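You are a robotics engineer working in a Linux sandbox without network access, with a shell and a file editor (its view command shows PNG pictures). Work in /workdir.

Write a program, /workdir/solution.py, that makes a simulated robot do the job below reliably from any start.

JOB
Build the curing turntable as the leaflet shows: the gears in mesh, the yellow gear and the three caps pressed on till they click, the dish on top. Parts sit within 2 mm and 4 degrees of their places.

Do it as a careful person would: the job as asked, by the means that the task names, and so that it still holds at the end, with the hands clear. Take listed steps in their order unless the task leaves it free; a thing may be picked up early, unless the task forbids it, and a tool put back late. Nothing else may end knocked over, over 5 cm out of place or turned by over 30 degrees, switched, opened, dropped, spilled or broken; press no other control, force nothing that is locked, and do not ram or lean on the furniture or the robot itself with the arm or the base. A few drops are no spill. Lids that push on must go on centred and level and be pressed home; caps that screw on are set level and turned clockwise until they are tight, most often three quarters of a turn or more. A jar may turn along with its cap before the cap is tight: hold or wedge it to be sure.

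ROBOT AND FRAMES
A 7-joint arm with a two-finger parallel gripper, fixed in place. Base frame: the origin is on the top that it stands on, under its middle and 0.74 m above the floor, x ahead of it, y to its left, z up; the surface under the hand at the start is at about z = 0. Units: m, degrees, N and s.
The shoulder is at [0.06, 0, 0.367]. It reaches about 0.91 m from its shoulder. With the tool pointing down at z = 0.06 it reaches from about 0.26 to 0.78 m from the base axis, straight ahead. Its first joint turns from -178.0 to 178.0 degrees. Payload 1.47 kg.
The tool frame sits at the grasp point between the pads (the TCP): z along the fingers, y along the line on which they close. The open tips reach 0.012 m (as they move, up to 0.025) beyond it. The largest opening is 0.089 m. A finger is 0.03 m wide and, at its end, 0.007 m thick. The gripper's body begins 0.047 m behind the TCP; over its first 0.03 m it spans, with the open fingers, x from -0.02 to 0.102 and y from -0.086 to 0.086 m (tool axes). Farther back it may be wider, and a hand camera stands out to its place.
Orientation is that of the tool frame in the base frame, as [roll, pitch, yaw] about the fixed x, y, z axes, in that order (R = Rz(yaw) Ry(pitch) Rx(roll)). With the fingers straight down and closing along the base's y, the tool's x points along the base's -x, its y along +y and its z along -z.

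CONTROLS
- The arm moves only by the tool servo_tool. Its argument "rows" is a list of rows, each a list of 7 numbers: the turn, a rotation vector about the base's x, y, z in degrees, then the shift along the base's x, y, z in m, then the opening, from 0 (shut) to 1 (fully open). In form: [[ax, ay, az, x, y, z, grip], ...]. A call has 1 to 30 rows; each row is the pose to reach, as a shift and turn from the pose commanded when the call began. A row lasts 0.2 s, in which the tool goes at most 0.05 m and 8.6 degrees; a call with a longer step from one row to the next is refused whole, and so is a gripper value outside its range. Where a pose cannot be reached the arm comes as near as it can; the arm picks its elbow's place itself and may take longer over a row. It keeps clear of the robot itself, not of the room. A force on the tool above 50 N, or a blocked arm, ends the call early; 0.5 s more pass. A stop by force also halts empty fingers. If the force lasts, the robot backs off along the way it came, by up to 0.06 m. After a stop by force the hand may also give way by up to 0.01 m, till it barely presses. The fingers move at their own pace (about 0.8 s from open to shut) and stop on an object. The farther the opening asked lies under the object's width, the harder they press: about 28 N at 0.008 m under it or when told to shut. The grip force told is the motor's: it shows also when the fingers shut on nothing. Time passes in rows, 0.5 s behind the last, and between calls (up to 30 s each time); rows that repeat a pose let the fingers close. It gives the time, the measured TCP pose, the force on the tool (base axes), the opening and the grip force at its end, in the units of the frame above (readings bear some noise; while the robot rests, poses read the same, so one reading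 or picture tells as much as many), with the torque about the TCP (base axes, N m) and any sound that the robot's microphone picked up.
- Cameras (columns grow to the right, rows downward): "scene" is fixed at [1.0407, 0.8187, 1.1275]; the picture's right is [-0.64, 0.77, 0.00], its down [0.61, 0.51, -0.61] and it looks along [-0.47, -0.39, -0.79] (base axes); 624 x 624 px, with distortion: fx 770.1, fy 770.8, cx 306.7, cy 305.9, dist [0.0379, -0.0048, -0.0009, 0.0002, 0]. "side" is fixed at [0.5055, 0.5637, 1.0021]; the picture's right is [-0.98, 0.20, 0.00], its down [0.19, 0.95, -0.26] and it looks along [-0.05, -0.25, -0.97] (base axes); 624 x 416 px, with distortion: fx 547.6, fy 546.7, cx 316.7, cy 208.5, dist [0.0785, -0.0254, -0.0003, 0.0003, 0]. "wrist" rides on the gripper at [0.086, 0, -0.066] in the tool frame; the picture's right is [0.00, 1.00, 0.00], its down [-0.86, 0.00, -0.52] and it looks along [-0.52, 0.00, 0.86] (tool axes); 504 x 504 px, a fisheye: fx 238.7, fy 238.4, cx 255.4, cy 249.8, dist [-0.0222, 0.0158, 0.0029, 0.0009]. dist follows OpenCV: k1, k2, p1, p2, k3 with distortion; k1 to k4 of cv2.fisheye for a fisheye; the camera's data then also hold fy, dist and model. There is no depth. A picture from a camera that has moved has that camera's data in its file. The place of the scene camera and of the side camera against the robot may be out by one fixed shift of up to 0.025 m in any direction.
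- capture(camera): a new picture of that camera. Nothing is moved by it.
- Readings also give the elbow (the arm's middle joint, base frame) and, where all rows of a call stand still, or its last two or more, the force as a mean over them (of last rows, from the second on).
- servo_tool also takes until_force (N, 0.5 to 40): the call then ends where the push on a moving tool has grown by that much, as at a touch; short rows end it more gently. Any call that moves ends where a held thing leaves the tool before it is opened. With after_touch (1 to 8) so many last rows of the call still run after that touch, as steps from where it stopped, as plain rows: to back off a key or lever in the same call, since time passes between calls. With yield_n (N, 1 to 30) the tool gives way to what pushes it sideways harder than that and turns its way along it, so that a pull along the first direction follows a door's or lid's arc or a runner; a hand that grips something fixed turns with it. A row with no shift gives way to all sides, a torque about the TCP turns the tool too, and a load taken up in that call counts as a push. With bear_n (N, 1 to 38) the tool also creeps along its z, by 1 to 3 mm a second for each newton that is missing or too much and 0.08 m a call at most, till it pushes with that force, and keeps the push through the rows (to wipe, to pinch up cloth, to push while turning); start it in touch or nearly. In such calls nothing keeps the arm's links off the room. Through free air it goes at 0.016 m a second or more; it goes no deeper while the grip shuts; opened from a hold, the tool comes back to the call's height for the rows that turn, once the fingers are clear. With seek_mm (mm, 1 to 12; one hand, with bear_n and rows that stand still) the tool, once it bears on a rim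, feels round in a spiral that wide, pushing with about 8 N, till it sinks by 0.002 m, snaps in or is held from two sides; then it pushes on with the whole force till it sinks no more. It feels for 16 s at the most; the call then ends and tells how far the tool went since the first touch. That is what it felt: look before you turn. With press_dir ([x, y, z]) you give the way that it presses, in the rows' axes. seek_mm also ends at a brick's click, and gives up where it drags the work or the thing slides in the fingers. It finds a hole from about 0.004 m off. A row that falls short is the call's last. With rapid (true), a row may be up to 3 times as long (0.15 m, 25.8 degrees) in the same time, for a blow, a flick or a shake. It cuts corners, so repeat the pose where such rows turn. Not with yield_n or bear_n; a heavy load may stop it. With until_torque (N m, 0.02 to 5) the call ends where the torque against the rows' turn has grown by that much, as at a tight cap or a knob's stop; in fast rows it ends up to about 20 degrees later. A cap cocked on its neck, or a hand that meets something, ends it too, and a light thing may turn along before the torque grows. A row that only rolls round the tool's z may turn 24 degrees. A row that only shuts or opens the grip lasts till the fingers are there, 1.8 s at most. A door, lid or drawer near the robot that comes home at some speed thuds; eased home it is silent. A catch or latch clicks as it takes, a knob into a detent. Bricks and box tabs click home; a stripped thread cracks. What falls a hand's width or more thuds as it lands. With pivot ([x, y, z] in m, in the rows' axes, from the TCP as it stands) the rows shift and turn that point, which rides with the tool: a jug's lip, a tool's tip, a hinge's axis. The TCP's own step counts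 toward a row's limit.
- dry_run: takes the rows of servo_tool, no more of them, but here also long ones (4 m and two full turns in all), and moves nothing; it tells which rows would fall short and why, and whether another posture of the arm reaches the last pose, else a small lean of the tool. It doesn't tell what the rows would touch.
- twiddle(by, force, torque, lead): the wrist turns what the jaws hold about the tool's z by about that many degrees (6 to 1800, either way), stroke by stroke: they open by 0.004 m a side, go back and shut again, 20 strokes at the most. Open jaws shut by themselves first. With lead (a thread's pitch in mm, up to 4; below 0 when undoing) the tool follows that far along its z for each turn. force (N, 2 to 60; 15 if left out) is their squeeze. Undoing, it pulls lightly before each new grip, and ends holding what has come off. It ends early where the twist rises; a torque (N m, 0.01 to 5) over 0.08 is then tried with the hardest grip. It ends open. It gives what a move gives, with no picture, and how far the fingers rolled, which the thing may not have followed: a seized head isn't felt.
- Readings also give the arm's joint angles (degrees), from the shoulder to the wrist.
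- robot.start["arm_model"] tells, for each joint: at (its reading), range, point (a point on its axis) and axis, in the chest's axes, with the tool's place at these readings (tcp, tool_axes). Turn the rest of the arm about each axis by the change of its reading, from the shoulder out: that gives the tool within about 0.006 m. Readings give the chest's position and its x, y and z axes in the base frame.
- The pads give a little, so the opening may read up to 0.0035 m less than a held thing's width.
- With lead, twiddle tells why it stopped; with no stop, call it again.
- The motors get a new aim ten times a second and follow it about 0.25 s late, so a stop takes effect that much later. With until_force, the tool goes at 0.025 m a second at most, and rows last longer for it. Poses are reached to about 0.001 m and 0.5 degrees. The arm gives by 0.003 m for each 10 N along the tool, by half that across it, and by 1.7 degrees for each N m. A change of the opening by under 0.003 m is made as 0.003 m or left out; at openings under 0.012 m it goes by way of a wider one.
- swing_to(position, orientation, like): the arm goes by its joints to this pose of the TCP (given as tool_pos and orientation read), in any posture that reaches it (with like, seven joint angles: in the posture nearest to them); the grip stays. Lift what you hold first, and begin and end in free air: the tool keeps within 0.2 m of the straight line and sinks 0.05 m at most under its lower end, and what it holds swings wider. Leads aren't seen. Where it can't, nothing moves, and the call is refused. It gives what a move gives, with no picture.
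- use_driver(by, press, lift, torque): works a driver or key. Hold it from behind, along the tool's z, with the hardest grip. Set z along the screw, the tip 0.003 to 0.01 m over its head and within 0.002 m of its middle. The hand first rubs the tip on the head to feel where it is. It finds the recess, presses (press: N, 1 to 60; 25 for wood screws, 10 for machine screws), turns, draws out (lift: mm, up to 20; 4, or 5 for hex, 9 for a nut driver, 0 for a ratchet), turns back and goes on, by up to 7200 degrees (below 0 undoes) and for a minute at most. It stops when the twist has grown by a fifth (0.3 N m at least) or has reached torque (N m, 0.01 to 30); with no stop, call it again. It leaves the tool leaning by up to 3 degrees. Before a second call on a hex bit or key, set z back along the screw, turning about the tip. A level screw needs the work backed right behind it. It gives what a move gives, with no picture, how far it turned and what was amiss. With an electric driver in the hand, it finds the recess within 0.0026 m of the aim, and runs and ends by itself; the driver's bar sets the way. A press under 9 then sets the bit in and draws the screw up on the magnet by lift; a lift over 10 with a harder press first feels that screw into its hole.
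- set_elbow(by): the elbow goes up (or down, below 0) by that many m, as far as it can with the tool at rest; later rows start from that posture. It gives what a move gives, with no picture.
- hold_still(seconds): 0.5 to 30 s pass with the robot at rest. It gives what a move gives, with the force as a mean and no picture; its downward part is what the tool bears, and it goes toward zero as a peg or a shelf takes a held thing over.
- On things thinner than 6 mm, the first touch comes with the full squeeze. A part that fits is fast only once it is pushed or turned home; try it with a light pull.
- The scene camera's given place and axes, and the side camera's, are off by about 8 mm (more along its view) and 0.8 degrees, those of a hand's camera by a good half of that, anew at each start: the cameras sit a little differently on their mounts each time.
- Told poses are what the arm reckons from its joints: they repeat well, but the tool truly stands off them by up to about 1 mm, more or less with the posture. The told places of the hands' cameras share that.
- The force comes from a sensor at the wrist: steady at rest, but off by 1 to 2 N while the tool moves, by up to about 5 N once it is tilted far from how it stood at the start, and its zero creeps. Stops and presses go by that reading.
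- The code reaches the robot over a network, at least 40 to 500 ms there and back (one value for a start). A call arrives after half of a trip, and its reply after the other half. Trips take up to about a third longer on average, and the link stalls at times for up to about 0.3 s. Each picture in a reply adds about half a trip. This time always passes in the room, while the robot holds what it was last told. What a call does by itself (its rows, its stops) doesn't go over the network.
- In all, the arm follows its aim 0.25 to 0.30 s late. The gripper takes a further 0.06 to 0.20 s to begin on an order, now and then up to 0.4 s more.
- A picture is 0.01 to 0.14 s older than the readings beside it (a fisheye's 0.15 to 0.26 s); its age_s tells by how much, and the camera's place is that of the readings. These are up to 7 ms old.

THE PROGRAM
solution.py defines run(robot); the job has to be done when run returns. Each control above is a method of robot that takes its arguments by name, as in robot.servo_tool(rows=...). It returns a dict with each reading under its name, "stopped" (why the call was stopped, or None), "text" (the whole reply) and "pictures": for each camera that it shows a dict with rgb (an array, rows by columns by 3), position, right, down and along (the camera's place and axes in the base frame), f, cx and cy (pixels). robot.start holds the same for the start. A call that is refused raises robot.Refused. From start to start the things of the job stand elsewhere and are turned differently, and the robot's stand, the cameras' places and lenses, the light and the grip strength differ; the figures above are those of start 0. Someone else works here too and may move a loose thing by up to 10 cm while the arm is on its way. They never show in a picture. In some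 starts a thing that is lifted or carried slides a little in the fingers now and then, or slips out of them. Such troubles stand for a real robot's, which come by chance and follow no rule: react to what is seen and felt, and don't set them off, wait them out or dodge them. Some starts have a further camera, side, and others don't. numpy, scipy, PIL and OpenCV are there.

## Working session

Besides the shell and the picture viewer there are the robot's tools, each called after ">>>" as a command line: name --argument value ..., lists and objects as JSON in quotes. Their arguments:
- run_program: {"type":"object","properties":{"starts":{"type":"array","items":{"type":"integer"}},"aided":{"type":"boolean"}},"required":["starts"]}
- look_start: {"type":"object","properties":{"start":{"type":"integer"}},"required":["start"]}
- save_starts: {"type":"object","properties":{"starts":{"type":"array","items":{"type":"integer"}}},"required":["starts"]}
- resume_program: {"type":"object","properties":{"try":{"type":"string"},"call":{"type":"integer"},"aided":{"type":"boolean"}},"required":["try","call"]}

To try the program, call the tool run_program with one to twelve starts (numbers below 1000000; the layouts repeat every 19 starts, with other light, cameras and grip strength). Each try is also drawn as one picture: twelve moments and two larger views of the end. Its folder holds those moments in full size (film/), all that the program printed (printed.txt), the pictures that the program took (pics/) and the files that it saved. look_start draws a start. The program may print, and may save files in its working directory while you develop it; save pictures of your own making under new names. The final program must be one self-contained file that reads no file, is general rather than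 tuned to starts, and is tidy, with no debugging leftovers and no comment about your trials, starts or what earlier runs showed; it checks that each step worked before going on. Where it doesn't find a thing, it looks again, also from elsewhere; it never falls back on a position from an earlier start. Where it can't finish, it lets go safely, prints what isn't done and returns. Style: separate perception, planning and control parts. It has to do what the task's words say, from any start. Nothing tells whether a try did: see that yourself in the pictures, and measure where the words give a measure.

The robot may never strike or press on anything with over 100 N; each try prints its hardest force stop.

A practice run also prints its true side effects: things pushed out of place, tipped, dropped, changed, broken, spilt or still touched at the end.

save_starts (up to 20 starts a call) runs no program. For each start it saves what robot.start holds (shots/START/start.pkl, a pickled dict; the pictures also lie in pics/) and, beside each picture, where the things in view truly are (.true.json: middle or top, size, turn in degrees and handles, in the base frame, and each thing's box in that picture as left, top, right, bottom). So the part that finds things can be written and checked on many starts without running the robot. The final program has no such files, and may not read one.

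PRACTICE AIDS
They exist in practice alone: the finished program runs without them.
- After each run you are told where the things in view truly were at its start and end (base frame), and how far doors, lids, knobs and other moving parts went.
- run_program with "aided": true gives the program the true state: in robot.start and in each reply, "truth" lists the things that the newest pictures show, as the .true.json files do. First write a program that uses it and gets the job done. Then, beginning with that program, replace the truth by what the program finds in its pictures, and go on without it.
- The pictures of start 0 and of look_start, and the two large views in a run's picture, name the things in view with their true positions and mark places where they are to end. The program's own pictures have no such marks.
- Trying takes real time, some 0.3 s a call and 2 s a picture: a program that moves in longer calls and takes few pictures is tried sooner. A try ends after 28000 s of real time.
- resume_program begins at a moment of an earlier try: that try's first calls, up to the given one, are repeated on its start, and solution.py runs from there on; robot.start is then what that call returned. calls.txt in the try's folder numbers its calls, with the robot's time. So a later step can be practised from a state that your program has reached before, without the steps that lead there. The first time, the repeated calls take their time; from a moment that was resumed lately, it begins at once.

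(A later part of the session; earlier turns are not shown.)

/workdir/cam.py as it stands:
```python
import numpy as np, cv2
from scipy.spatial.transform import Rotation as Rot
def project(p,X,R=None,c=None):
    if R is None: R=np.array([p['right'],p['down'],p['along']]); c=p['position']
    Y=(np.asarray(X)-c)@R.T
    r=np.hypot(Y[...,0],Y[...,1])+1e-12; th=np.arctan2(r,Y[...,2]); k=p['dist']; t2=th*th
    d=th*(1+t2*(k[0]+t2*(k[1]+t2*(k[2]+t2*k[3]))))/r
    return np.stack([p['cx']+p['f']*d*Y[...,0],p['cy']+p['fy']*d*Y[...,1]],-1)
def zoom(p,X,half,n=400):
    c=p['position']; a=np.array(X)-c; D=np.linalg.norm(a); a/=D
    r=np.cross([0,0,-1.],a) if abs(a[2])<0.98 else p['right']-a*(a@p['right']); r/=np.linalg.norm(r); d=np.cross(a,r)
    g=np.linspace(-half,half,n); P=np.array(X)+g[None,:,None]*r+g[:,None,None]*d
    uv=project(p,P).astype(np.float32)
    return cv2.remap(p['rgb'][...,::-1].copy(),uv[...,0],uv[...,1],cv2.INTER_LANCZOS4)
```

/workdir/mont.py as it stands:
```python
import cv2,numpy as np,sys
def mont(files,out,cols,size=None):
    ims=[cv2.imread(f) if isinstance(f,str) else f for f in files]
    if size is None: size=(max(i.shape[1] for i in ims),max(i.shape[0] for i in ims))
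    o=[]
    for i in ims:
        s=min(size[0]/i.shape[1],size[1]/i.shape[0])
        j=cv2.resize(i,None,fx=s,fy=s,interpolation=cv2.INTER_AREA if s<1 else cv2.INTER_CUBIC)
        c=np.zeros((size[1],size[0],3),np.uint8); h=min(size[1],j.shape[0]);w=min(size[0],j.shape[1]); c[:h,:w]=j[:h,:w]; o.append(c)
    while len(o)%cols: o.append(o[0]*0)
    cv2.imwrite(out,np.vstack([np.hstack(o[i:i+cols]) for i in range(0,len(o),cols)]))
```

View /workdir/m1.png

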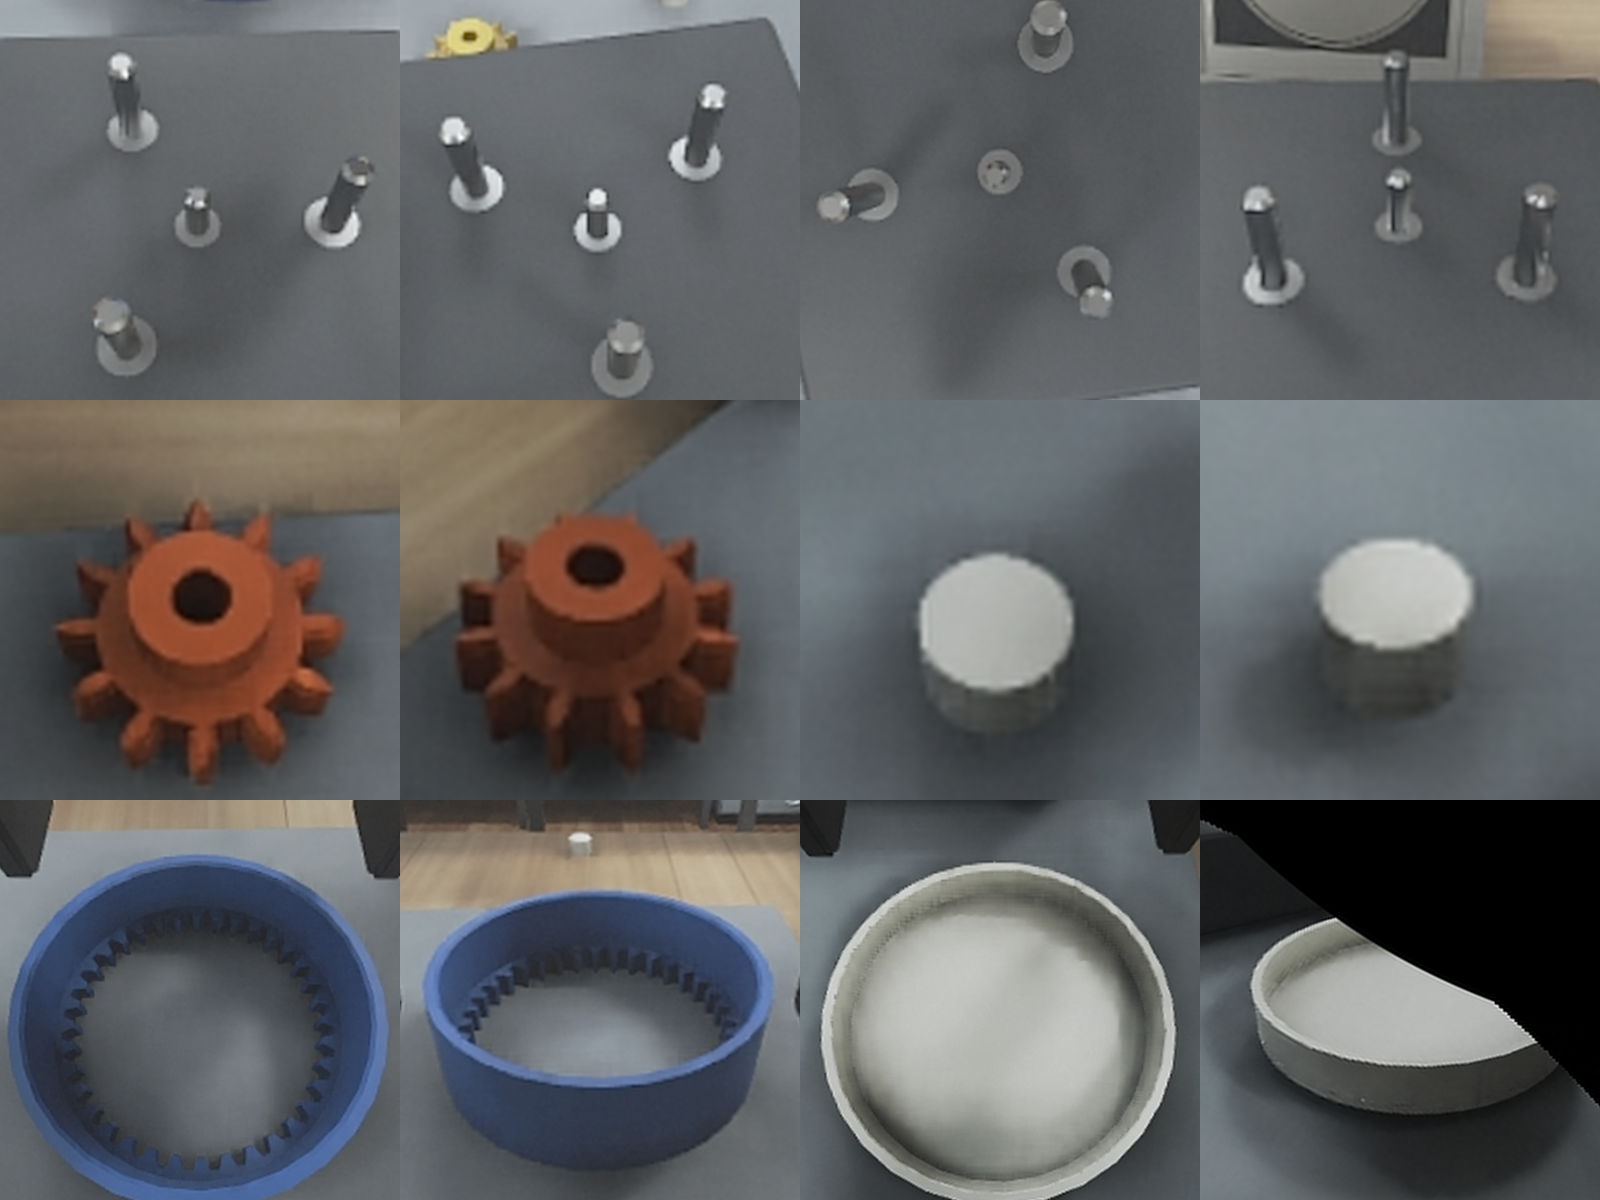

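```bash
cd /workdir; python - <<'E'
import pickle, numpy as np
from scipy.spatial.transform import Rotation as Rot
from mont import *
np.set_printoptions(precision=4,suppress=True)
L=pickle.load(open('runs/003_start0/log.pkl','rb'))
def mount(p,s):
    R=Rot.from_euler('xyz',s['orientation'],degrees=True).as_matrix()
    return np.r_[R.T@(p['position']-s['tool_pos']),R.T@p['along'],R.T@p['right']]
M=np.array([mount(l['pic'],l['state']) for l in L[:9]]); print(M.mean(0),M.std(0))
o=[]
for i in range(19):
    s=pickle.load(open(f'shots/{i}/start.pkl','rb')); p=s['pictures']['wrist']; 
    if i<6: print(i,mount(p,s),p['f'],p['fy'],p['cx'],p['cy'],p['dist'])
    if i<8: o.append((255*(p['rgb'][270:450,:,::-1]/255.)**0.6).astype(np.uint8))
for i in (31,32,33,34): o.append((255*(L[i]['pic']['rgb'][270:450,:,::-1]/255.)**0.6).astype(np.uint8))
mont(o,'m1.png',3)
E
```

```text
[ 0.0869  0.0003 -0.066  -0.5181  0.      0.8553  0.0006  1.      0.0003] [0.0005 0.0007 0.0001 0.0011 0.0013 0.0007 0.0007 0.     0.0013]
0 [ 0.0871  0.0006 -0.0658 -0.5186 -0.0006  0.855   0.      1.      0.0007] 238.7 238.4 255.4 249.8 [-0.0222  0.0158  0.0029  0.0009]
1 [ 0.0874  0.0006 -0.066  -0.5173  0.0003  0.8558 -0.0003  1.     -0.0005] 238.7 238.4 255.4 249.8 [-0.0222  0.0158  0.0029  0.0009]
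2 [ 0.0869 -0.0009 -0.0661 -0.5166 -0.0007  0.8562 -0.0009  1.      0.0003] 238.7 238.4 255.4 249.8 [-0.0222  0.0158  0.0029  0.0009]
3 [ 0.087   0.0009 -0.066  -0.5163  0.0013  0.8564  0.0017  1.     -0.0005] 238.7 238.4 255.4 249.8 [-0.0222  0.0158  0.0029  0.0009]
4 [ 0.0875  0.0002 -0.0658 -0.5158  0.0006  0.8567  0.0028  1.      0.0009] 238.7 238.4 255.4 249.8 [-0.0222  0.0158  0.0029  0.0009]
5 [ 0.0855 -0.0006 -0.066  -0.5159 -0.0015  0.8566 -0.0014  1.      0.001 ] 238.7 238.4 255.4 249.8 [-0.0222  0.0158  0.0029  0.0009]
```

View /workdir/m1.png

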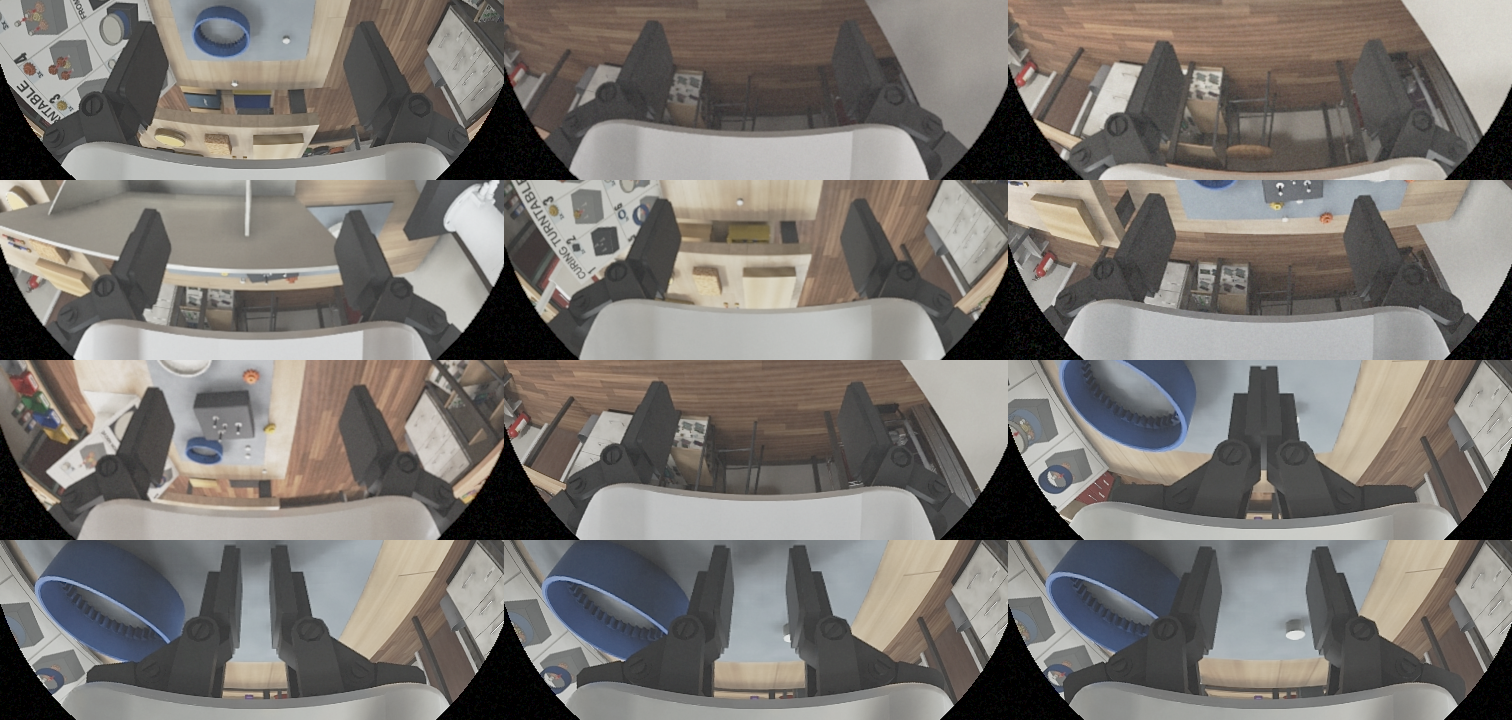

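```bash
cd /workdir; python - <<'E'
import pickle, numpy as np
from scipy.spatial.transform import Rotation as Rot
np.set_printoptions(precision=2,suppress=True,linewidth=150)
L=pickle.load(open('runs/003_start0/log.pkl','rb'))
a=np.radians(31.1); C=np.array([[0,1,0],[-np.cos(a),0,-np.sin(a)],[-np.sin(a),0,np.cos(a)]]).T
for i,l in enumerate(L[:31]):
    p,s=l['pic'],l['state']
    R=Rot.from_euler('xyz',s['orientation'],degrees=True).as_matrix()
    Rc=np.array([p['right'],p['down'],p['along']]).T
    d=p['position']-s['tool_pos']-R@[0.0865,0,-0.066]
    e=Rot.from_matrix(Rc@C.T@R.T).as_rotvec(degrees=True)
    print(i,np.array(s['orientation']),'base',d*1e3,e,'tool',R.T@d*1e3,R.T@e)
E
```

```text
0 [179.9   0.  180. ] base [-0.4   0.62 -0.1 ] [-0.02 -0.14 -0.06] tool [0.4  0.62 0.1 ] [ 0.02 -0.14  0.05]
1 [179.9   0.  179.9] base [-0.9   0.36 -0.1 ] [-0.07 -0.18  0.07] tool [0.9  0.36 0.1 ] [ 0.06 -0.18 -0.07]
2 [ 180.    0. -135.] base [-0.84  0.36 -0.1 ] [ 0.04 -0.13  0.02] tool [0.33 0.85 0.1 ] [ 0.06 -0.12 -0.02]
3 [180.   -0.1 -98.3] base [-1.03  0.58  0.05] [-0.01 -0.12  0.02] tool [-0.43  1.1  -0.05] [ 0.12 -0.01 -0.02]
4 [-179.9   -0.1 -143.2] base [-0.66  0.85  0.35] [-0.06 -0.13  0.05] tool [ 0.02  1.08 -0.35] [ 0.12 -0.07 -0.05]
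5 [-179.9    0.1  126.9] base [-0.69  0.57 -0.15] [-0.08 -0.19  0.04] tool [ 0.87 -0.21  0.15] [-0.1  -0.17 -0.04]
6 [179.9   0.2  81.8] base [-0.76  0.54  0.1 ] [-0.03 -0.06  0.07] tool [ 0.43 -0.83 -0.11] [-0.07 -0.03 -0.07]
7 [179.9   0.2  81.8] base [-0.76  0.34  0.1 ] [-0.01 -0.05  0.08] tool [ 0.23 -0.8  -0.1 ] [-0.06 -0.   -0.08]
8 [-179.9   -0.2  171.6] base [-1.07  0.38  0.1 ] [-0.03 -0.2   0.01] tool [ 1.12  0.22 -0.1 ] [ 0.   -0.2  -0.01]
9 [180.   -0.1 -98.2] base [-0.98  0.8   0.05] [-0.02 -0.07 -0.04] tool [-0.65  1.08 -0.05] [0.08 0.01 0.04]
10 [-178.     0.3  -98.8] base [-0.84  0.17  0.09] [ 0.09 -0.08  0.07] tool [-0.04  0.85 -0.12] [ 0.07 -0.1  -0.07]
11 [ 180.     0.6 -180. ] base [-0.81  0.7  -0.19] [-0.02 -0.17  0.06] tool [0.82 0.7  0.18] [ 0.02 -0.17 -0.06]
12 [180.    0.2  90.1] base [-0.85  0.47  0.2 ] [-0.02 -0.07  0.11] tool [ 0.47 -0.85 -0.2 ] [-0.07 -0.02 -0.11]
13 [180.    0.1  90.2] base [-0.8   0.79  0.15] [-0.08 -0.06  0.03] tool [ 0.79 -0.79 -0.15] [-0.06 -0.08 -0.03]
14 [-179.8    0.   134.9] base [-0.41  0.77  0.1 ] [-0.07 -0.16 -0.  ] tool [ 0.83  0.25 -0.1 ] [-0.06 -0.17  0.  ]
15 [-179.8    0.1  180. ] base [-0.78  0.57 -0.05] [ 0.02 -0.15  0.01] tool [0.79 0.57 0.05] [-0.02 -0.15 -0.01]
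16 [-179.6    0.3 -135.3] base [-0.95  0.56  0.26] [-0.01 -0.15  0.07] tool [ 0.28  1.06 -0.26] [ 0.12 -0.1  -0.07]
17 [ 180.    0. -180.] base [-0.5  0.3  0. ] [-0.02 -0.19  0.08] tool [0.5 0.3 0. ] [ 0.02 -0.19 -0.08]
18 [-179.9    0.  -180. ] base [-0.9   0.48  0.  ] [ 0.01 -0.17  0.06] tool [ 0.9   0.48 -0.  ] [-0.01 -0.17 -0.06]
19 [ 180.    -0.1 -135. ] base [-0.82  0.68  0.05] [-0.04 -0.15  0.03] tool [ 0.09  1.06 -0.05] [ 0.13 -0.08 -0.03]
20 [-180.    -0.1  -90.1] base [-0.75  0.58  0.15] [ 0.04 -0.07  0.02] tool [-0.58  0.75 -0.15] [ 0.07 -0.04 -0.02]
21 [-179.9   -0.2  -71. ] base [-0.48  0.31 -0.  ] [ 0.1  -0.03 -0.04] tool [-0.45  0.35 -0.  ] [ 0.06 -0.08  0.04]
22 [-179.9   -0.1  -71. ] base [-0.92  0.52  0.25] [ 0.02 -0.09  0.  ] tool [-0.79  0.7  -0.25] [ 0.09  0.01 -0.  ]
23 [-179.7    0.1  -90. ] base [-0.95  0.62  0.15] [ 0.05 -0.05  0.02] tool [-0.62  0.95 -0.16] [ 0.05 -0.05 -0.02]
24 [-179.8    0.1 -134.9] base [-0.6   0.49  0.05] [ 0.02 -0.07  0.03] tool [ 0.07  0.77 -0.05] [ 0.04 -0.07 -0.03]
25 [-179.8    0.1 -179.9] base [-0.88  0.42  0.35] [-0.02 -0.13  0.1 ] tool [ 0.88  0.42 -0.35] [ 0.02 -0.13 -0.1 ]
26 [-179.9    0.  -135.1] base [-0.65  0.48  0.3 ] [-0.01 -0.16  0.08] tool [ 0.12  0.79 -0.3 ] [ 0.12 -0.1  -0.08]
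27 [-179.9    0.1 -135.1] base [-0.87  0.66  0.15] [-0.03 -0.07  0.06] tool [ 0.15  1.08 -0.15] [ 0.07 -0.03 -0.06]
28 [-179.9    0.1  180. ] base [-0.98  0.38  0.05] [-0.06 -0.14  0.08] tool [ 0.98  0.38 -0.05] [ 0.05 -0.14 -0.08]
29 [180.   -0.2 135.3] base [-0.88  0.72  0.3 ] [-0.13 -0.11  0.01] tool [ 1.13 -0.11 -0.29] [ 0.02 -0.17 -0.01]
30 [ 180.    -0.1 -180. ] base [-0.72  0.5   0.25] [-0.03 -0.12  0.06] tool [ 0.72  0.5  -0.25] [ 0.03 -0.12 -0.06]
```

```bash
cd /workdir; cat > geo.py <<'E'
import pickle, numpy as np, cv2
from scipy.spatial.transform import Rotation as Rot
from scipy.optimize import least_squares
from scipy.ndimage import map_coordinates, gaussian_filter1d
from cam import project
np.set_printoptions(precision=2,suppress=True,linewidth=170)
def pose(p,e):
    R=Rot.from_matrix(np.array([p['right'],p['down'],p['along']]).T)
    return (R*Rot.from_rotvec(e[:3],degrees=True)).as_matrix().T, p['position']*1e3+R.apply(e[3:6])
def proj(p,e,X):
    R,c=pose(p,e); return project(p,X,R,c)
def circ(c,r,z,n=48):
    t=np.arange(n)*2*np.pi/n; o=np.c_[np.cos(t),np.sin(t),0*t]
    return np.r_[c[:2],z]+r*o,np.c_[-o[:,1],o[:,0],0*t],o
def search(p,uv,nrm,w,sign):
    s=np.arange(-w-1,w+1.01,0.25); img=p.setdefault('f32',p['rgb'].astype(np.float32))
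    tg=np.c_[-nrm[:,1],nrm[:,0]]; prof=0
    for k in (-0.7,0,0.7):
        q=uv[:,None]+s[None,:,None]*nrm[:,None]+k*tg[:,None]
        prof=prof+np.stack([map_coordinates(img[...,c],[q[...,1],q[...,0]],order=3,mode='nearest') for c in range(3)],-1)/3
    g=gaussian_filter1d(prof,2,axis=1,order=1)*4
    m=np.linalg.norm(g,axis=-1)/1.73
    m=np.where(sign[:,None]==0,m,-g.mean(-1)*sign[:,None])
    k=4+np.argmax((m*np.exp(-.5*(s/w)**2))[:,4:-4],1); i=np.arange(len(k))
    a,b,c=m[i,k-1],m[i,k],m[i,k+1]; d=np.clip(.5*(a-c)/np.minimum(a-2*b+c,-1e-6),-2,2)
    return s[k]+d*.25,b
def fit(views,model,x0,sig,ws=(6,4,3,2,1.5,1.5),draw=None):
    names=list(x0); x=np.array([x0[k] for k in names],float); xp=x.copy(); sg=np.array([sig.get(k,5) for k in names])
    E=lambda q:np.array([q.get(k,0) for k in ('rx','ry','rz','tx','ty','tz')],float)
    for w in ws:
        q=dict(zip(names,x)); obs=[]
        for vi,p in enumerate(views):
            c=pose(p,E(q))[1]; P,T,O,S,ok,tag=model(q,c,vi)
            uv=proj(p,E(q),P); t=proj(p,E(q),P+.1*T)-uv; n=np.c_[t[:,1],-t[:,0]]; n/=np.linalg.norm(n,axis=1)[:,None]+1e-12
            n*=np.sign(((proj(p,E(q),P+.1*O)-uv)*n).sum(1))[:,None]
            ok=ok&(np.hypot(*(uv-[252,252]).T)<235)&(uv[:,1]<405)&~((uv[:,1]>285)&(abs(uv[:,0]-258)>80))
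            d,m=search(p,uv[ok],n[ok],w,S[ok]) if ok.any() else (np.zeros(0),np.zeros(0))
            obs.append((ok,uv[ok]+d[:,None]*n[ok],n[ok],np.clip((m-1.5)/6,0,1),c,tag[ok]))
        def res(x,split=False):
            q=dict(zip(names,x)); r=[((proj(p,E(q),model(q,o[4],vi)[0][o[0]])-o[1])*o[2]).sum(1)*o[3] for vi,(p,o) in enumerate(zip(views,obs))]
            return r if split else np.concatenate(r+[(x-xp)/sg*.3])
        x=least_squares(res,x,loss='cauchy',f_scale=max(.3,w/5),max_nfev=12).x
    r=res(x,True); q=dict(zip(names,x))
    print('med px',np.array([np.median(abs(a[o[3]>.9])) if (o[3]>.9).any() else -1 for a,o in zip(r,obs)]))
    print({k:round(float(v),2) for k,v in q.items()})
    return q,obs,r
def cat(items):
    P,T,O,S,ok,tag=[],[],[],[],[],[]
    for name,(p,t,o),s,k in items:
        P.append(p);T.append(t);O.append(o);S.append(np.full(len(p),s));ok.append(np.broadcast_to(k,len(p)));tag.append(np.full(len(p),name,object))
    return [np.concatenate(a) for a in (P,T,O,S,ok,tag)]
def overlay(p,e,P,k=5,pad=12):
    uv=proj(p,e,P); a=np.clip(uv.min(0)-pad,0,500).astype(int); b=np.clip(uv.max(0)+pad,0,504).astype(int)
    im=cv2.resize((255*(p['rgb'][a[1]:b[1],a[0]:b[0],::-1]/255.)**.65).astype(np.uint8),None,fx=k,fy=k,interpolation=cv2.INTER_CUBIC)
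    for u in (uv-a+.5)*k-.5: cv2.circle(im,tuple((u*16).astype(int)),16,(0,255,0),-1,cv2.LINE_AA,4)
    return im
E
cat > g1.py <<'E'
from geo import *; from mont import mont
L=pickle.load(open('runs/003_start0/log.pkl','rb'))
V=[L[i]['pic'] for i in (1,2,3,5,6,7,8,9,11,12,13,14,15,17,18,19,20)]
def model(q,c,vi):
    it=[]
    it+=[('ro',circ([q['rgx'],q['rgy']],q['ro'],q['rz_']),0,vi in(10,11,12,13))]
    it+=[('ri',circ([q['rgx'],q['rgy']],q['ri'],q['rz_']),-1,vi in(10,11,12,13))]
    it+=[('do',circ([q['dx'],q['dy']],q['do'],q['dz']),1,vi>13)]
    it+=[('di',circ([q['dx'],q['dy']],q['di'],q['dz']),-1,vi>13)]
    b=np.array([q['bx'],q['by']])
    for k in range(4):
        a=np.radians(q['yaw']+90*k); o=np.array([np.cos(a),np.sin(a),0]); t=np.array([-o[1],o[0],0]); s=np.linspace(-50,50,20)[:,None]
        P=np.r_[b,q['bz']]+q['half']*o+s*t
        it+=[('top',(P,t+0*P,o+0*P),0,((c-P[0])@o<0)&(vi<10))]
    for k in range(4):
        a=np.radians(q['yaw']+90+120*k); cc=b+(q['R'] if k<3 else 0)*np.array([np.cos(a),np.sin(a)])
        C=circ(cc,q['cr'] if k<3 else q['cr0'],q['cz'],20); d=(c[:2]-cc)/np.linalg.norm(c[:2]-cc)
        it+=[('col',C,1,(C[2][:,:2]@d>-.6)&(vi<10))]
        zt=q['pz'] if k<3 else q['sz']; pr=q['pr'] if k<3 else q['sr']
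        C=circ(cc,pr-.7,zt,14)
        it+=[('pin',C,1,(C[2][:,:2]@d<.2)&(vi<10))]
        for sg in (1,-1):
            o=sg*np.array([-d[1],d[0],0]); P=np.r_[cc,0]+pr*o+np.linspace(q['cz']+6,zt-3,6)[:,None]*[0,0,1]
            it+=[('side',(P,0*P+[0,0,1],o+0*P),0,vi<10)]
    return cat(it)
x0=dict(rx=0,ry=0,rz=0,tx=0,ty=0,tz=0,rgx=595,rgy=227,ro=54,ri=50,rz_=41,dx=245,dy=218,do=57,di=54,dz=31,bx=419,by=243,yaw=-179,bz=55,half=59,R=29,cr=6,cr0=5,cz=56,pz=85,sz=73,pr=3,sr=2.5)
sig=dict(rz_=.01,ro=.1,do=.1,ri=.1,di=.1,cr=.1,cr0=.1,pr=.03,sr=.03)
q,obs,r=fit(V,model,x0,sig,ws=(8,6,4,3))
q,obs,r=fit(V,model,q,dict(rz_=.001),ws=(3,2,1.5,1.5))
pickle.dump(q,open('q.pkl','wb'))
e=[q[k] for k in ('rx','ry','rz','tx','ty','tz')]
o=[]
for vi in (0,4,9,12,13,14):
    P,T,O,S,ok,tag=model(q,obs[vi][4],vi); ok=obs[vi][0]&(tag!='top'); o.append(overlay(V[vi],np.array(e),P[ok]))
mont(o,'m1.png',3,(500,500))
E
time python g1.py
```

```text
med px [0.75 0.71 0.72 0.22 0.22 0.26 0.23 0.3  0.41 0.29 0.49 0.95 0.76 0.56 0.18 0.22 0.29]
{'rx': -0.14, 'ry': -0.22, 'rz': 0.08, 'tx': 0.32, 'ty': 3.53, 'tz': 5.88, 'rgx': 595.42, 'rgy': 227.66, 'ro': 50.63, 'ri': 50.62, 'rz_': 41.0, 'dx': 244.89, 'dy': 218.56, 'do': 57.14, 'di': 53.91, 'dz': 31.08, 'bx': 419.11, 'by': 243.02, 'yaw': -178.64, 'bz': 58.9, 'half': 58.39, 'R': 29.97, 'cr': 6.0, 'cr0': 5.0, 'cz': 61.34, 'pz': 85.81, 'sz': 77.04, 'pr': 2.85, 'sr': 2.19}
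med px [0.77 0.76 0.75 0.22 0.21 0.24 0.21 0.2  0.28 0.23 0.67 0.57 0.53 0.52 0.16 0.21 0.26]
{'rx': -0.14, 'ry': -0.19, 'rz': 0.05, 'tx': 0.31, 'ty': 3.57, 'tz': 5.85, 'rgx': 595.54, 'rgy': 227.81, 'ro': 50.7, 'ri': 50.71, 'rz_': 41.0, 'dx': 244.86, 'dy': 218.57, 'do': 57.08, 'di': 53.85, 'dz': 31.25, 'bx': 419.14, 'by': 242.99, 'yaw': -178.6, 'bz': 58.95, 'half': 58.36, 'R': 29.98, 'cr': 6.0, 'cr0': 5.0, 'cz': 61.32, 'pz': 85.69, 'sz': 76.75, 'pr': 2.9, 'sr': 2.32}
real	0m58.482s
user	1m5.527s
sys	0m0.276s
```

View /workdir/m1.png

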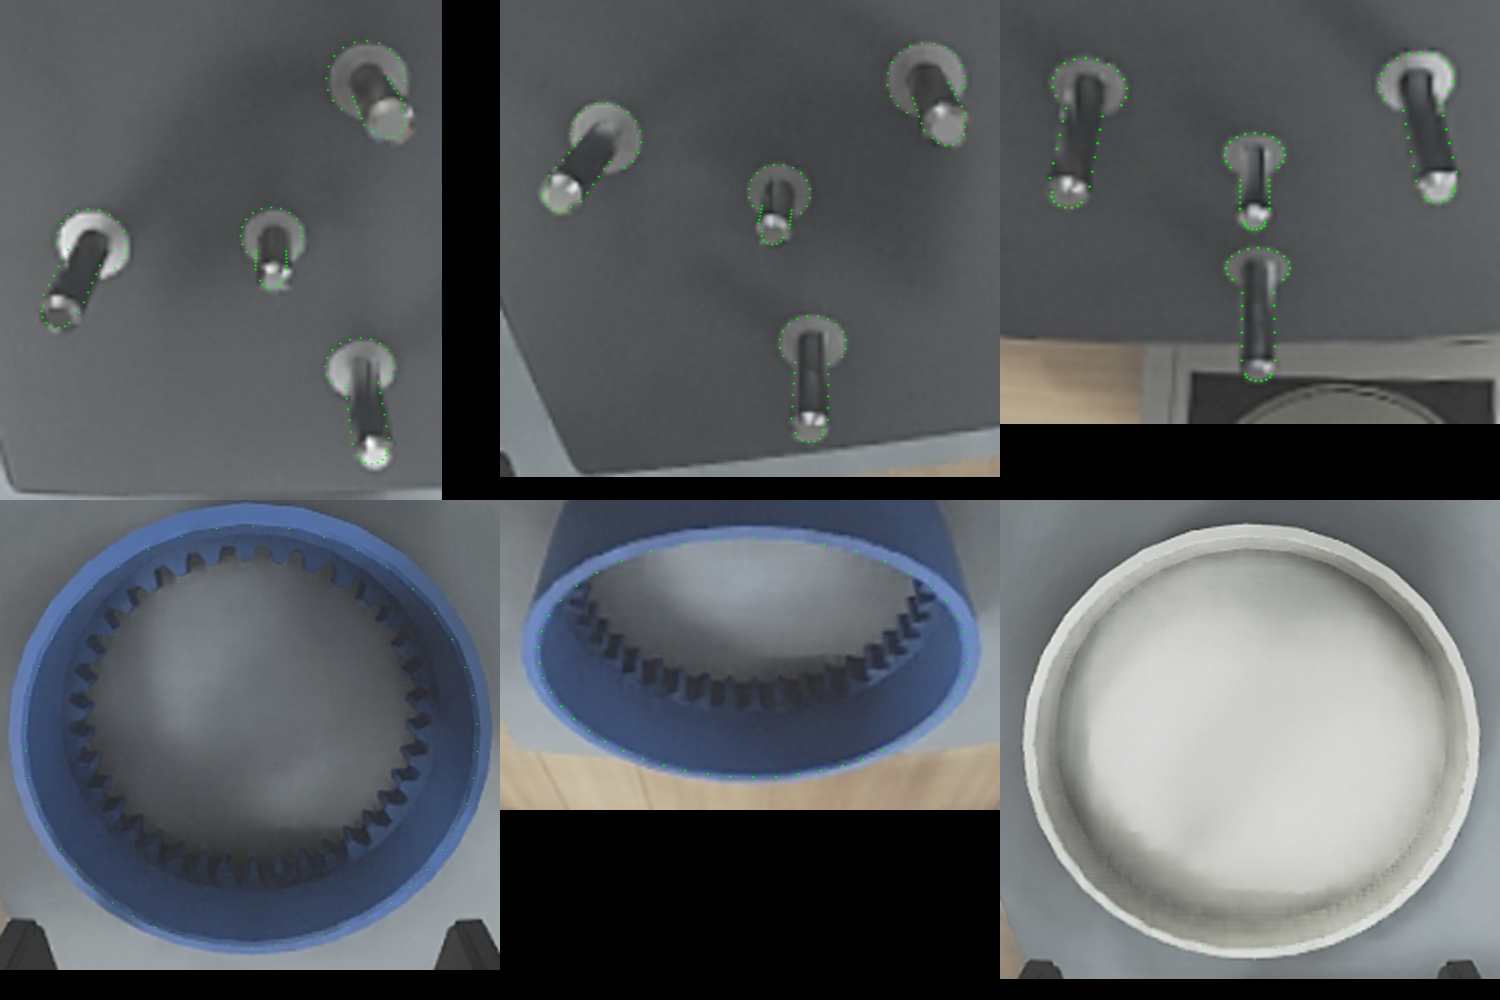

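```bash
cd /workdir; cat > room.py <<'E'
import pickle,json,numpy as np,cv2
from mont import mont
def projr(p,X):
    R=np.array([p['right'],p['down'],p['along']]); Y=(X-p['position'])@R.T
    x,y=Y[...,0]/Y[...,2],Y[...,1]/Y[...,2]; k1,k2,p1,p2,k3=p['dist']; r2=x*x+y*y; g=1+r2*(k1+r2*(k2+r2*k3))
    return np.stack([p['cx']+p['f']*(x*g+2*p1*x*y+p2*(r2+2*x*x)),p['cy']+p['fy']*(y*g+p1*(r2+2*y*y)+2*p2*x*y)],-1)
def truth(i):
    T={}
    for cam in ('scene','wrist','side'):
        for x in json.load(open(f'/workdir/shots/{i}/pics/000_{cam}.true.json'))['things']: T[(x['name'],tuple(x['centre']))]=x
    return list(T.values())
if __name__=='__main__':
  o=[]
  for i,cam,z in ((0,'scene',0),(0,'side',0.11),(9,'scene',0),(9,'scene',.1),(13,'scene',0),(13,'scene',.1)):
    s=pickle.load(open(f'shots/{i}/start.pkl','rb')); p=s['pictures'][cam]
    b=[x for x in truth(i) if 'kit' in x['name']][0]; a=np.radians(b['yaw']+180); U=np.array([np.cos(a),np.sin(a),0]); Vv=np.array([-U[1],U[0],0])
    u=np.linspace(-.6,.6,720); v=np.linspace(.3,-.45,450)
    X=np.r_[b['centre'][:2],z]+u[None,:,None]*U+v[:,None,None]*Vv
    uv=projr(p,X).astype(np.float32); im=cv2.remap(p['rgb'][...,::-1].copy(),uv[...,0],uv[...,1],cv2.INTER_LINEAR)
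    for k in range(0,720,60): cv2.line(im,(k,0),(k,450),(0,255,0) if k==360 else (0,130,0),1)
    for k in range(0,450,60): cv2.line(im,(0,k),(720,k),(0,255,0) if k==180 else (0,130,0),1)
    r=-np.array(b['centre']); print(i,r@U,r@Vv,b['yaw']); cv2.circle(im,(int((r@U+.6)*600),int((.3-r@Vv)*600)),5,(0,0,255),-1)
    o.append(im)
  mont(o,'m1.png',2)
E
python room.py
```

```text
0 -0.4235261671635335 -0.25564738552890914 -179.0
0 -0.4235261671635335 -0.25564738552890914 -179.0
9 -0.2602152954766494 -0.2701147904132612 135.0
9 -0.2602152954766494 -0.2701147904132612 135.0
13 -0.30999999999999994 -0.2700000000000001 90.0
13 -0.30999999999999994 -0.2700000000000001 90.0
```

View /workdir/m1.png

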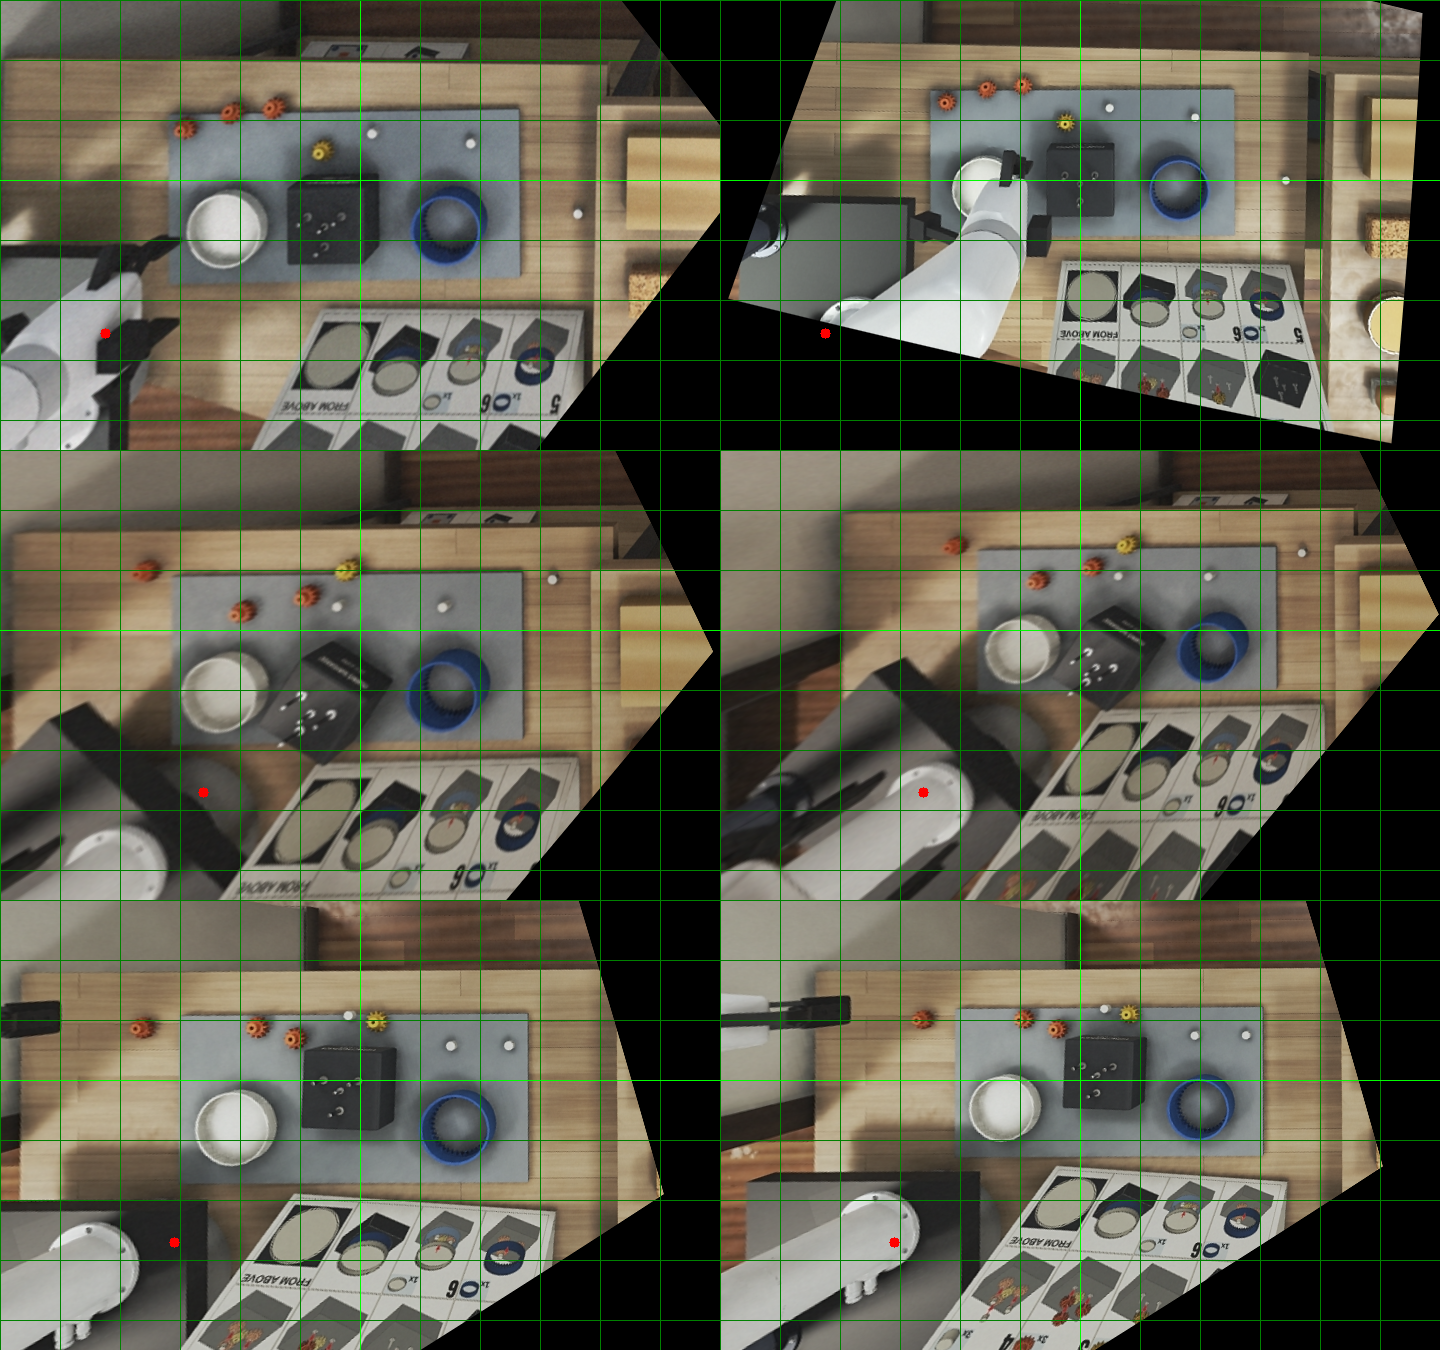

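```bash
mkdir -p /workdir/src; cd /workdir; cat > src/00_head.py <<'E'
"""Builds the curing turntable: drive gear, idlers, caps, ring gear, dish.

Lengths are in millimetres, angles in degrees and forces in newtons; only the
class Arm speaks metres to the robot.  Poses are 4 x 4 matrices.
"""
from dataclasses import dataclass, field

import cv2
import numpy as np
from scipy import ndimage
from scipy.spatial.transform import Rotation

UP = np.array([0.0, 0.0, 1.0])


class Failure(Exception):
    """A step did not work."""


# =============================================================================
# Geometry
# =============================================================================

def frame(place=(0, 0, 0), turn=(0, 0, 0)):
    """The pose with this origin and this rotation vector."""
    pose = np.eye(4)
    pose[:3, :3] = Rotation.from_rotvec(np.array(turn, float), degrees=True).as_matrix()
    pose[:3, 3] = place
    return pose


def spin(angle):
    return frame(turn=(0, 0, angle))


def inv(pose):
    return np.linalg.inv(pose)


def apply(pose, points):
    return np.asarray(points) @ pose[:3, :3].T + pose[:3, 3]


def lifted(pose, height):
    return frame(height * UP) @ pose


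def turn_between(a, b):
    """The rotation vector, in base axes, that takes pose a to pose b."""
    return Rotation.from_matrix(b[:3, :3] @ a[:3, :3].T).as_rotvec(degrees=True)


def unit(vectors):
    return vectors / (np.linalg.norm(vectors, axis=-1, keepdims=True) + 1e-12)


def wrap(angle, period=360.0):
    return (angle + period / 2) % period - period / 2


def along(angle):
    """Level unit vectors that point at these angles."""
    a = np.radians(angle)
    return np.stack([np.cos(a), np.sin(a), np.zeros_like(a)], -1)


def bearing(vector):
    return np.degrees(np.arctan2(vector[..., 1], vector[..., 0]))


def yaw_of(pose):
    return float(bearing(pose[:3, 0]))


def tilt_of(pose):
    return float(np.degrees(np.arccos(np.clip(pose[2, 2], -1, 1))))


def level_gap(a, b):
    return float(np.linalg.norm(np.asarray(a)[:2] - np.asarray(b)[:2]))


def pointing(axis):
    """The least rotation that takes the z axis to this direction."""
    normal = np.cross(UP, axis)
    angle = np.degrees(np.arctan2(np.linalg.norm(normal), axis[2]))
    return frame(turn=angle * (unit(normal) if np.linalg.norm(normal) > 1e-9 else along(0.0)))


def tool_pose(place, heading, lean=0.0):
    """Fingers down, the camera's side towards heading, the tips leaning that way."""
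    return frame(place, heading * UP) @ frame(turn=(0, -lean, 0)) @ frame(turn=(180, 0, 0))


# The hand, in the tool frame.
FULL_OPENING = 88.7
SHOULDER = np.array([60.0, 0.0, 367.0])
NOMINAL_MOUNT = frame((86.5, 0, -66.0), (0, -31.16, 0)) @ spin(90)


def tip_reach(opening):
    """How far the finger tips reach beyond the TCP; the linkage swings them."""
    return float(np.sqrt(55.0 ** 2 - (opening / 2 - 9.0) ** 2) - 30.0)


def azimuth(place):
    return float(bearing(np.asarray(place)[:2] - SHOULDER[:2]))
E
cat > src/40_control.py <<'E'


# =============================================================================
# Control
# =============================================================================

class Arm:
    """Moves the hand and keeps track of the pose that it was last told to take."""

    ROWS = 30

    def __init__(self, robot):
        self.robot = robot
        self.reply = robot.start
        self.bias = np.zeros(3)
        self.biases = []
        self.heard = []
        self.opening = self.width
        self.learn_bias(self.reply["pictures"].get("wrist"))
        self.aim = self.pose

    @property
    def told(self):
        pose = frame(np.array(self.reply["tool_pos"]) * 1000)
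        pose[:3, :3] = Rotation.from_euler("xyz", self.reply["orientation"], degrees=True).as_matrix()
        return pose

    @property
    def pose(self):
        return frame(self.bias) @ self.told

    @property
    def width(self):
        return self.reply["width"] * 1000

    @property
    def force(self):
        return np.array(self.reply.get("mean force", self.reply["contact_force"]))

    def learn_bias(self, picture):
        """The camera's told place is steadier than the tool's: align the two."""
        if picture is not None:
            tool = told_camera(picture) @ inv(NOMINAL_MOUNT)
            self.biases.append(tool[:3, 3] - self.told[:3, 3])
            self.bias = np.median(self.biases, axis=0)

    def picture(self, camera):
        picture = self.robot.capture(camera=camera)["pictures"][camera]
        if camera == "wrist":
            self.learn_bias(picture)
        return picture

    def follow(self, poses, opening=None, **options):
        """One row for each pose.  Tells whether the last of them was reached."""
        if opening is not None:
            self.opening = opening
        grip = float(np.clip(self.opening / FULL_OPENING, 0, 1))
        for first in range(0, len(poses), self.ROWS):
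            batch = poses[first:first + self.ROWS]
            rows = [[*map(float, turn_between(self.aim, pose)),
                     *map(float, (pose[:3, 3] - self.aim[:3, 3]) / 1000), grip] for pose in batch]
            self.reply = self.robot.servo_tool(rows=rows, **options)
            if self.reply["stopped"] or "out of reach" in self.reply["text"]:
                self.aim = self.pose
                return False
            self.aim = batch[-1]
        return True

    def line(self, goal, step=30.0, turn_step=7.5, start=None):
        start = self.aim if start is None else start
        shift, turn = goal[:3, 3] - start[:3, 3], turn_between(start, goal)
        count = int(np.ceil(max(np.linalg.norm(shift) / step, np.linalg.norm(turn) / turn_step, 1)))
        poses = []
        for share in np.arange(1, count + 1) / count:
            pose = frame(turn=share * turn) @ start
            pose[:3, 3] = start[:3, 3] + share * shift
            poses.append(pose)
        return poses

    def move(self, goal, opening=None, step=30.0, rest=1, **options):
        return self.follow(self.line(goal, step) + [goal] * rest, opening, **options)

    def grip(self, opening):
        return self.follow([self.aim] * 3, opening)

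    def arc(self, start, goal):
        """Rows round the shoulder that keep the wrist's roll away from its end stop."""
        def polar(pose):
            turn = azimuth(pose[:3, 3])
            lean = turn_between(np.eye(4), spin(-turn) @ pointing(-pose[:3, 2]) @ spin(turn))
            level = inv(pointing(-pose[:3, 2])) @ pose
            return np.array([turn, level_gap(pose[:3, 3], SHOULDER), pose[2, 3],
                             wrap(yaw_of(level) - turn), lean[0], lean[1]])

        def cartesian(q):
            place = SHOULDER * [1, 1, 0] + q[1] * along(q[0]) + q[2] * UP
            return frame(place, q[0] * UP) @ frame(turn=(q[4], q[5], 0)) @ tool_pose((0, 0, 0), q[3])

        a, b = polar(start), polar(goal)
        roll = -self.reply["joint angles"][6]
        a[3] = roll + wrap(a[3] - roll)
        d = b - a
        length = np.linalg.norm([np.radians(d[0]) * max(a[1], b[1]), d[1], d[2]])
        turn = np.linalg.norm([d[0] + d[3], d[4], d[5]]) + np.radians(abs(d[0])) * np.abs([*a[4:], *b[4:]]).max()
        count = int(np.ceil(max(length / 35, turn / 7.5, 1)))
        return [cartesian(a + d * k / count) for k in range(1, count + 1)]

    def travel(self, goal, height, opening=None, rest=1):
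        """Up to a free height, over to the goal and down to it."""
        high = lifted(self.aim, max(0.0, height - self.aim[2, 3]))
        over = lifted(goal, max(0.0, height - goal[2, 3]))
        poses = self.line(high) + self.arc(high, over) + self.line(goal, start=over)
        return self.follow(poses + [goal] * rest, opening)
E
cat > src/20_perception.py <<'E'


def told_camera(picture):
    pose = frame(np.array(picture["position"]) * 1000)
    axes = np.column_stack([picture["right"], picture["down"], picture["along"]])
    pose[:3, :3] = Rotation.from_matrix(axes).as_matrix()
    return pose
E
cat > src/dev.py <<'E'


# ---- development only ----
import pickle as _pickle
_STD = ('clock','tool_pos','orientation','contact_force','wrist_torque','width','gripper_force','joint angles','elbow','chest position','chest axes',"joints allow a turn about the tool's z of",'mean force','stops so far','hardest press of base, trunk or arm so far')
def show(arm, tag=''):
    l = arm.reply
    print(tag, l['clock'], np.round(arm.pose[:3,3],1), 'aim', np.round(arm.aim[:3,3],1), l['orientation'], 'F', np.round(arm.force,1), 'T', l['wrist_torque'], 'w', l['width'], l['gripper_force'], 'j', [round(x) for x in l['joint angles']], [x[:200] for x in l['text'].split('\n') if x.split(':')[0] not in _STD], flush=True)
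LOG = []
def snap(arm, tag, cam='wrist'):
    p = arm.picture(cam)
    LOG.append(dict(tag=tag, pic=p, state={k: v for k, v in arm.reply.items() if k != 'pictures'}, aim=arm.aim.copy()))
    return p
def save():
    _pickle.dump(LOG, open('log.pkl', 'wb'))
E
cat > exp1.py <<'E'
def run(robot):
    a=Arm(robot)
    T={}
    for t in robot.start['truth']: T.setdefault(t['name'].split()[-2]+t['name'].split()[-1],[]).append(t)
    c=lambda n,i=0:np.array(T[n][i]['centre'])*1000.
    b=c('turntablebase'); az=azimuth(b)
    a.travel(tool_pose(b*[1,1,0]+380*UP,az),380); show(a,'over'); snap(a,'over')
    def orbit(tag,c,z,rels,back,g=88.7):
        for k,rel in enumerate(rels):
            h=azimuth(c)+rel
            a.travel(tool_pose(c*[1,1,0]-back*along(h)+z*UP,h),150 if k==0 else z,g); snap(a,tag); show(a,tag)
    orbit('base',b,125,[-120,-60,0,60,120],25)
    orbit('base',b,125,[90,0,-90],-30)
    orbit('ring',c('ringgear'),75,[-90,0,90],60)
    d=c('dripdish'); orbit('dish',d,75,[90,120],50)
    for i in range(3):
        orbit('idler%d'%i,c('idlergear',i),75,[-100,0,100],35,40)
    orbit('drive',c('drivegear'),110,[-100,0,100],35,40)
    orbit('cap',c('axlecap',1),60,[-100,0,100],35,40)
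    p=c('axlecap',1)*[1,1,0]+(c('axlecap',0)-c('axlecap',1))*[.5,.5,0]
    for g in (0,16,40):
        a.travel(tool_pose(p+40*UP,azimuth(p)),40,g,rest=4); snap(a,'fing'); show(a,'fing')
        a.move(lifted(a.aim,-14),step=0.5,rest=0,until_force=2); show(a,'touch')
    a.move(lifted(a.aim,100))
    print(a.bias,np.std(a.biases,axis=0))
    save()
E
cat src/00_head.py src/20_perception.py src/40_control.py src/dev.py exp1.py > solution.py
```

```text
(no output)
```

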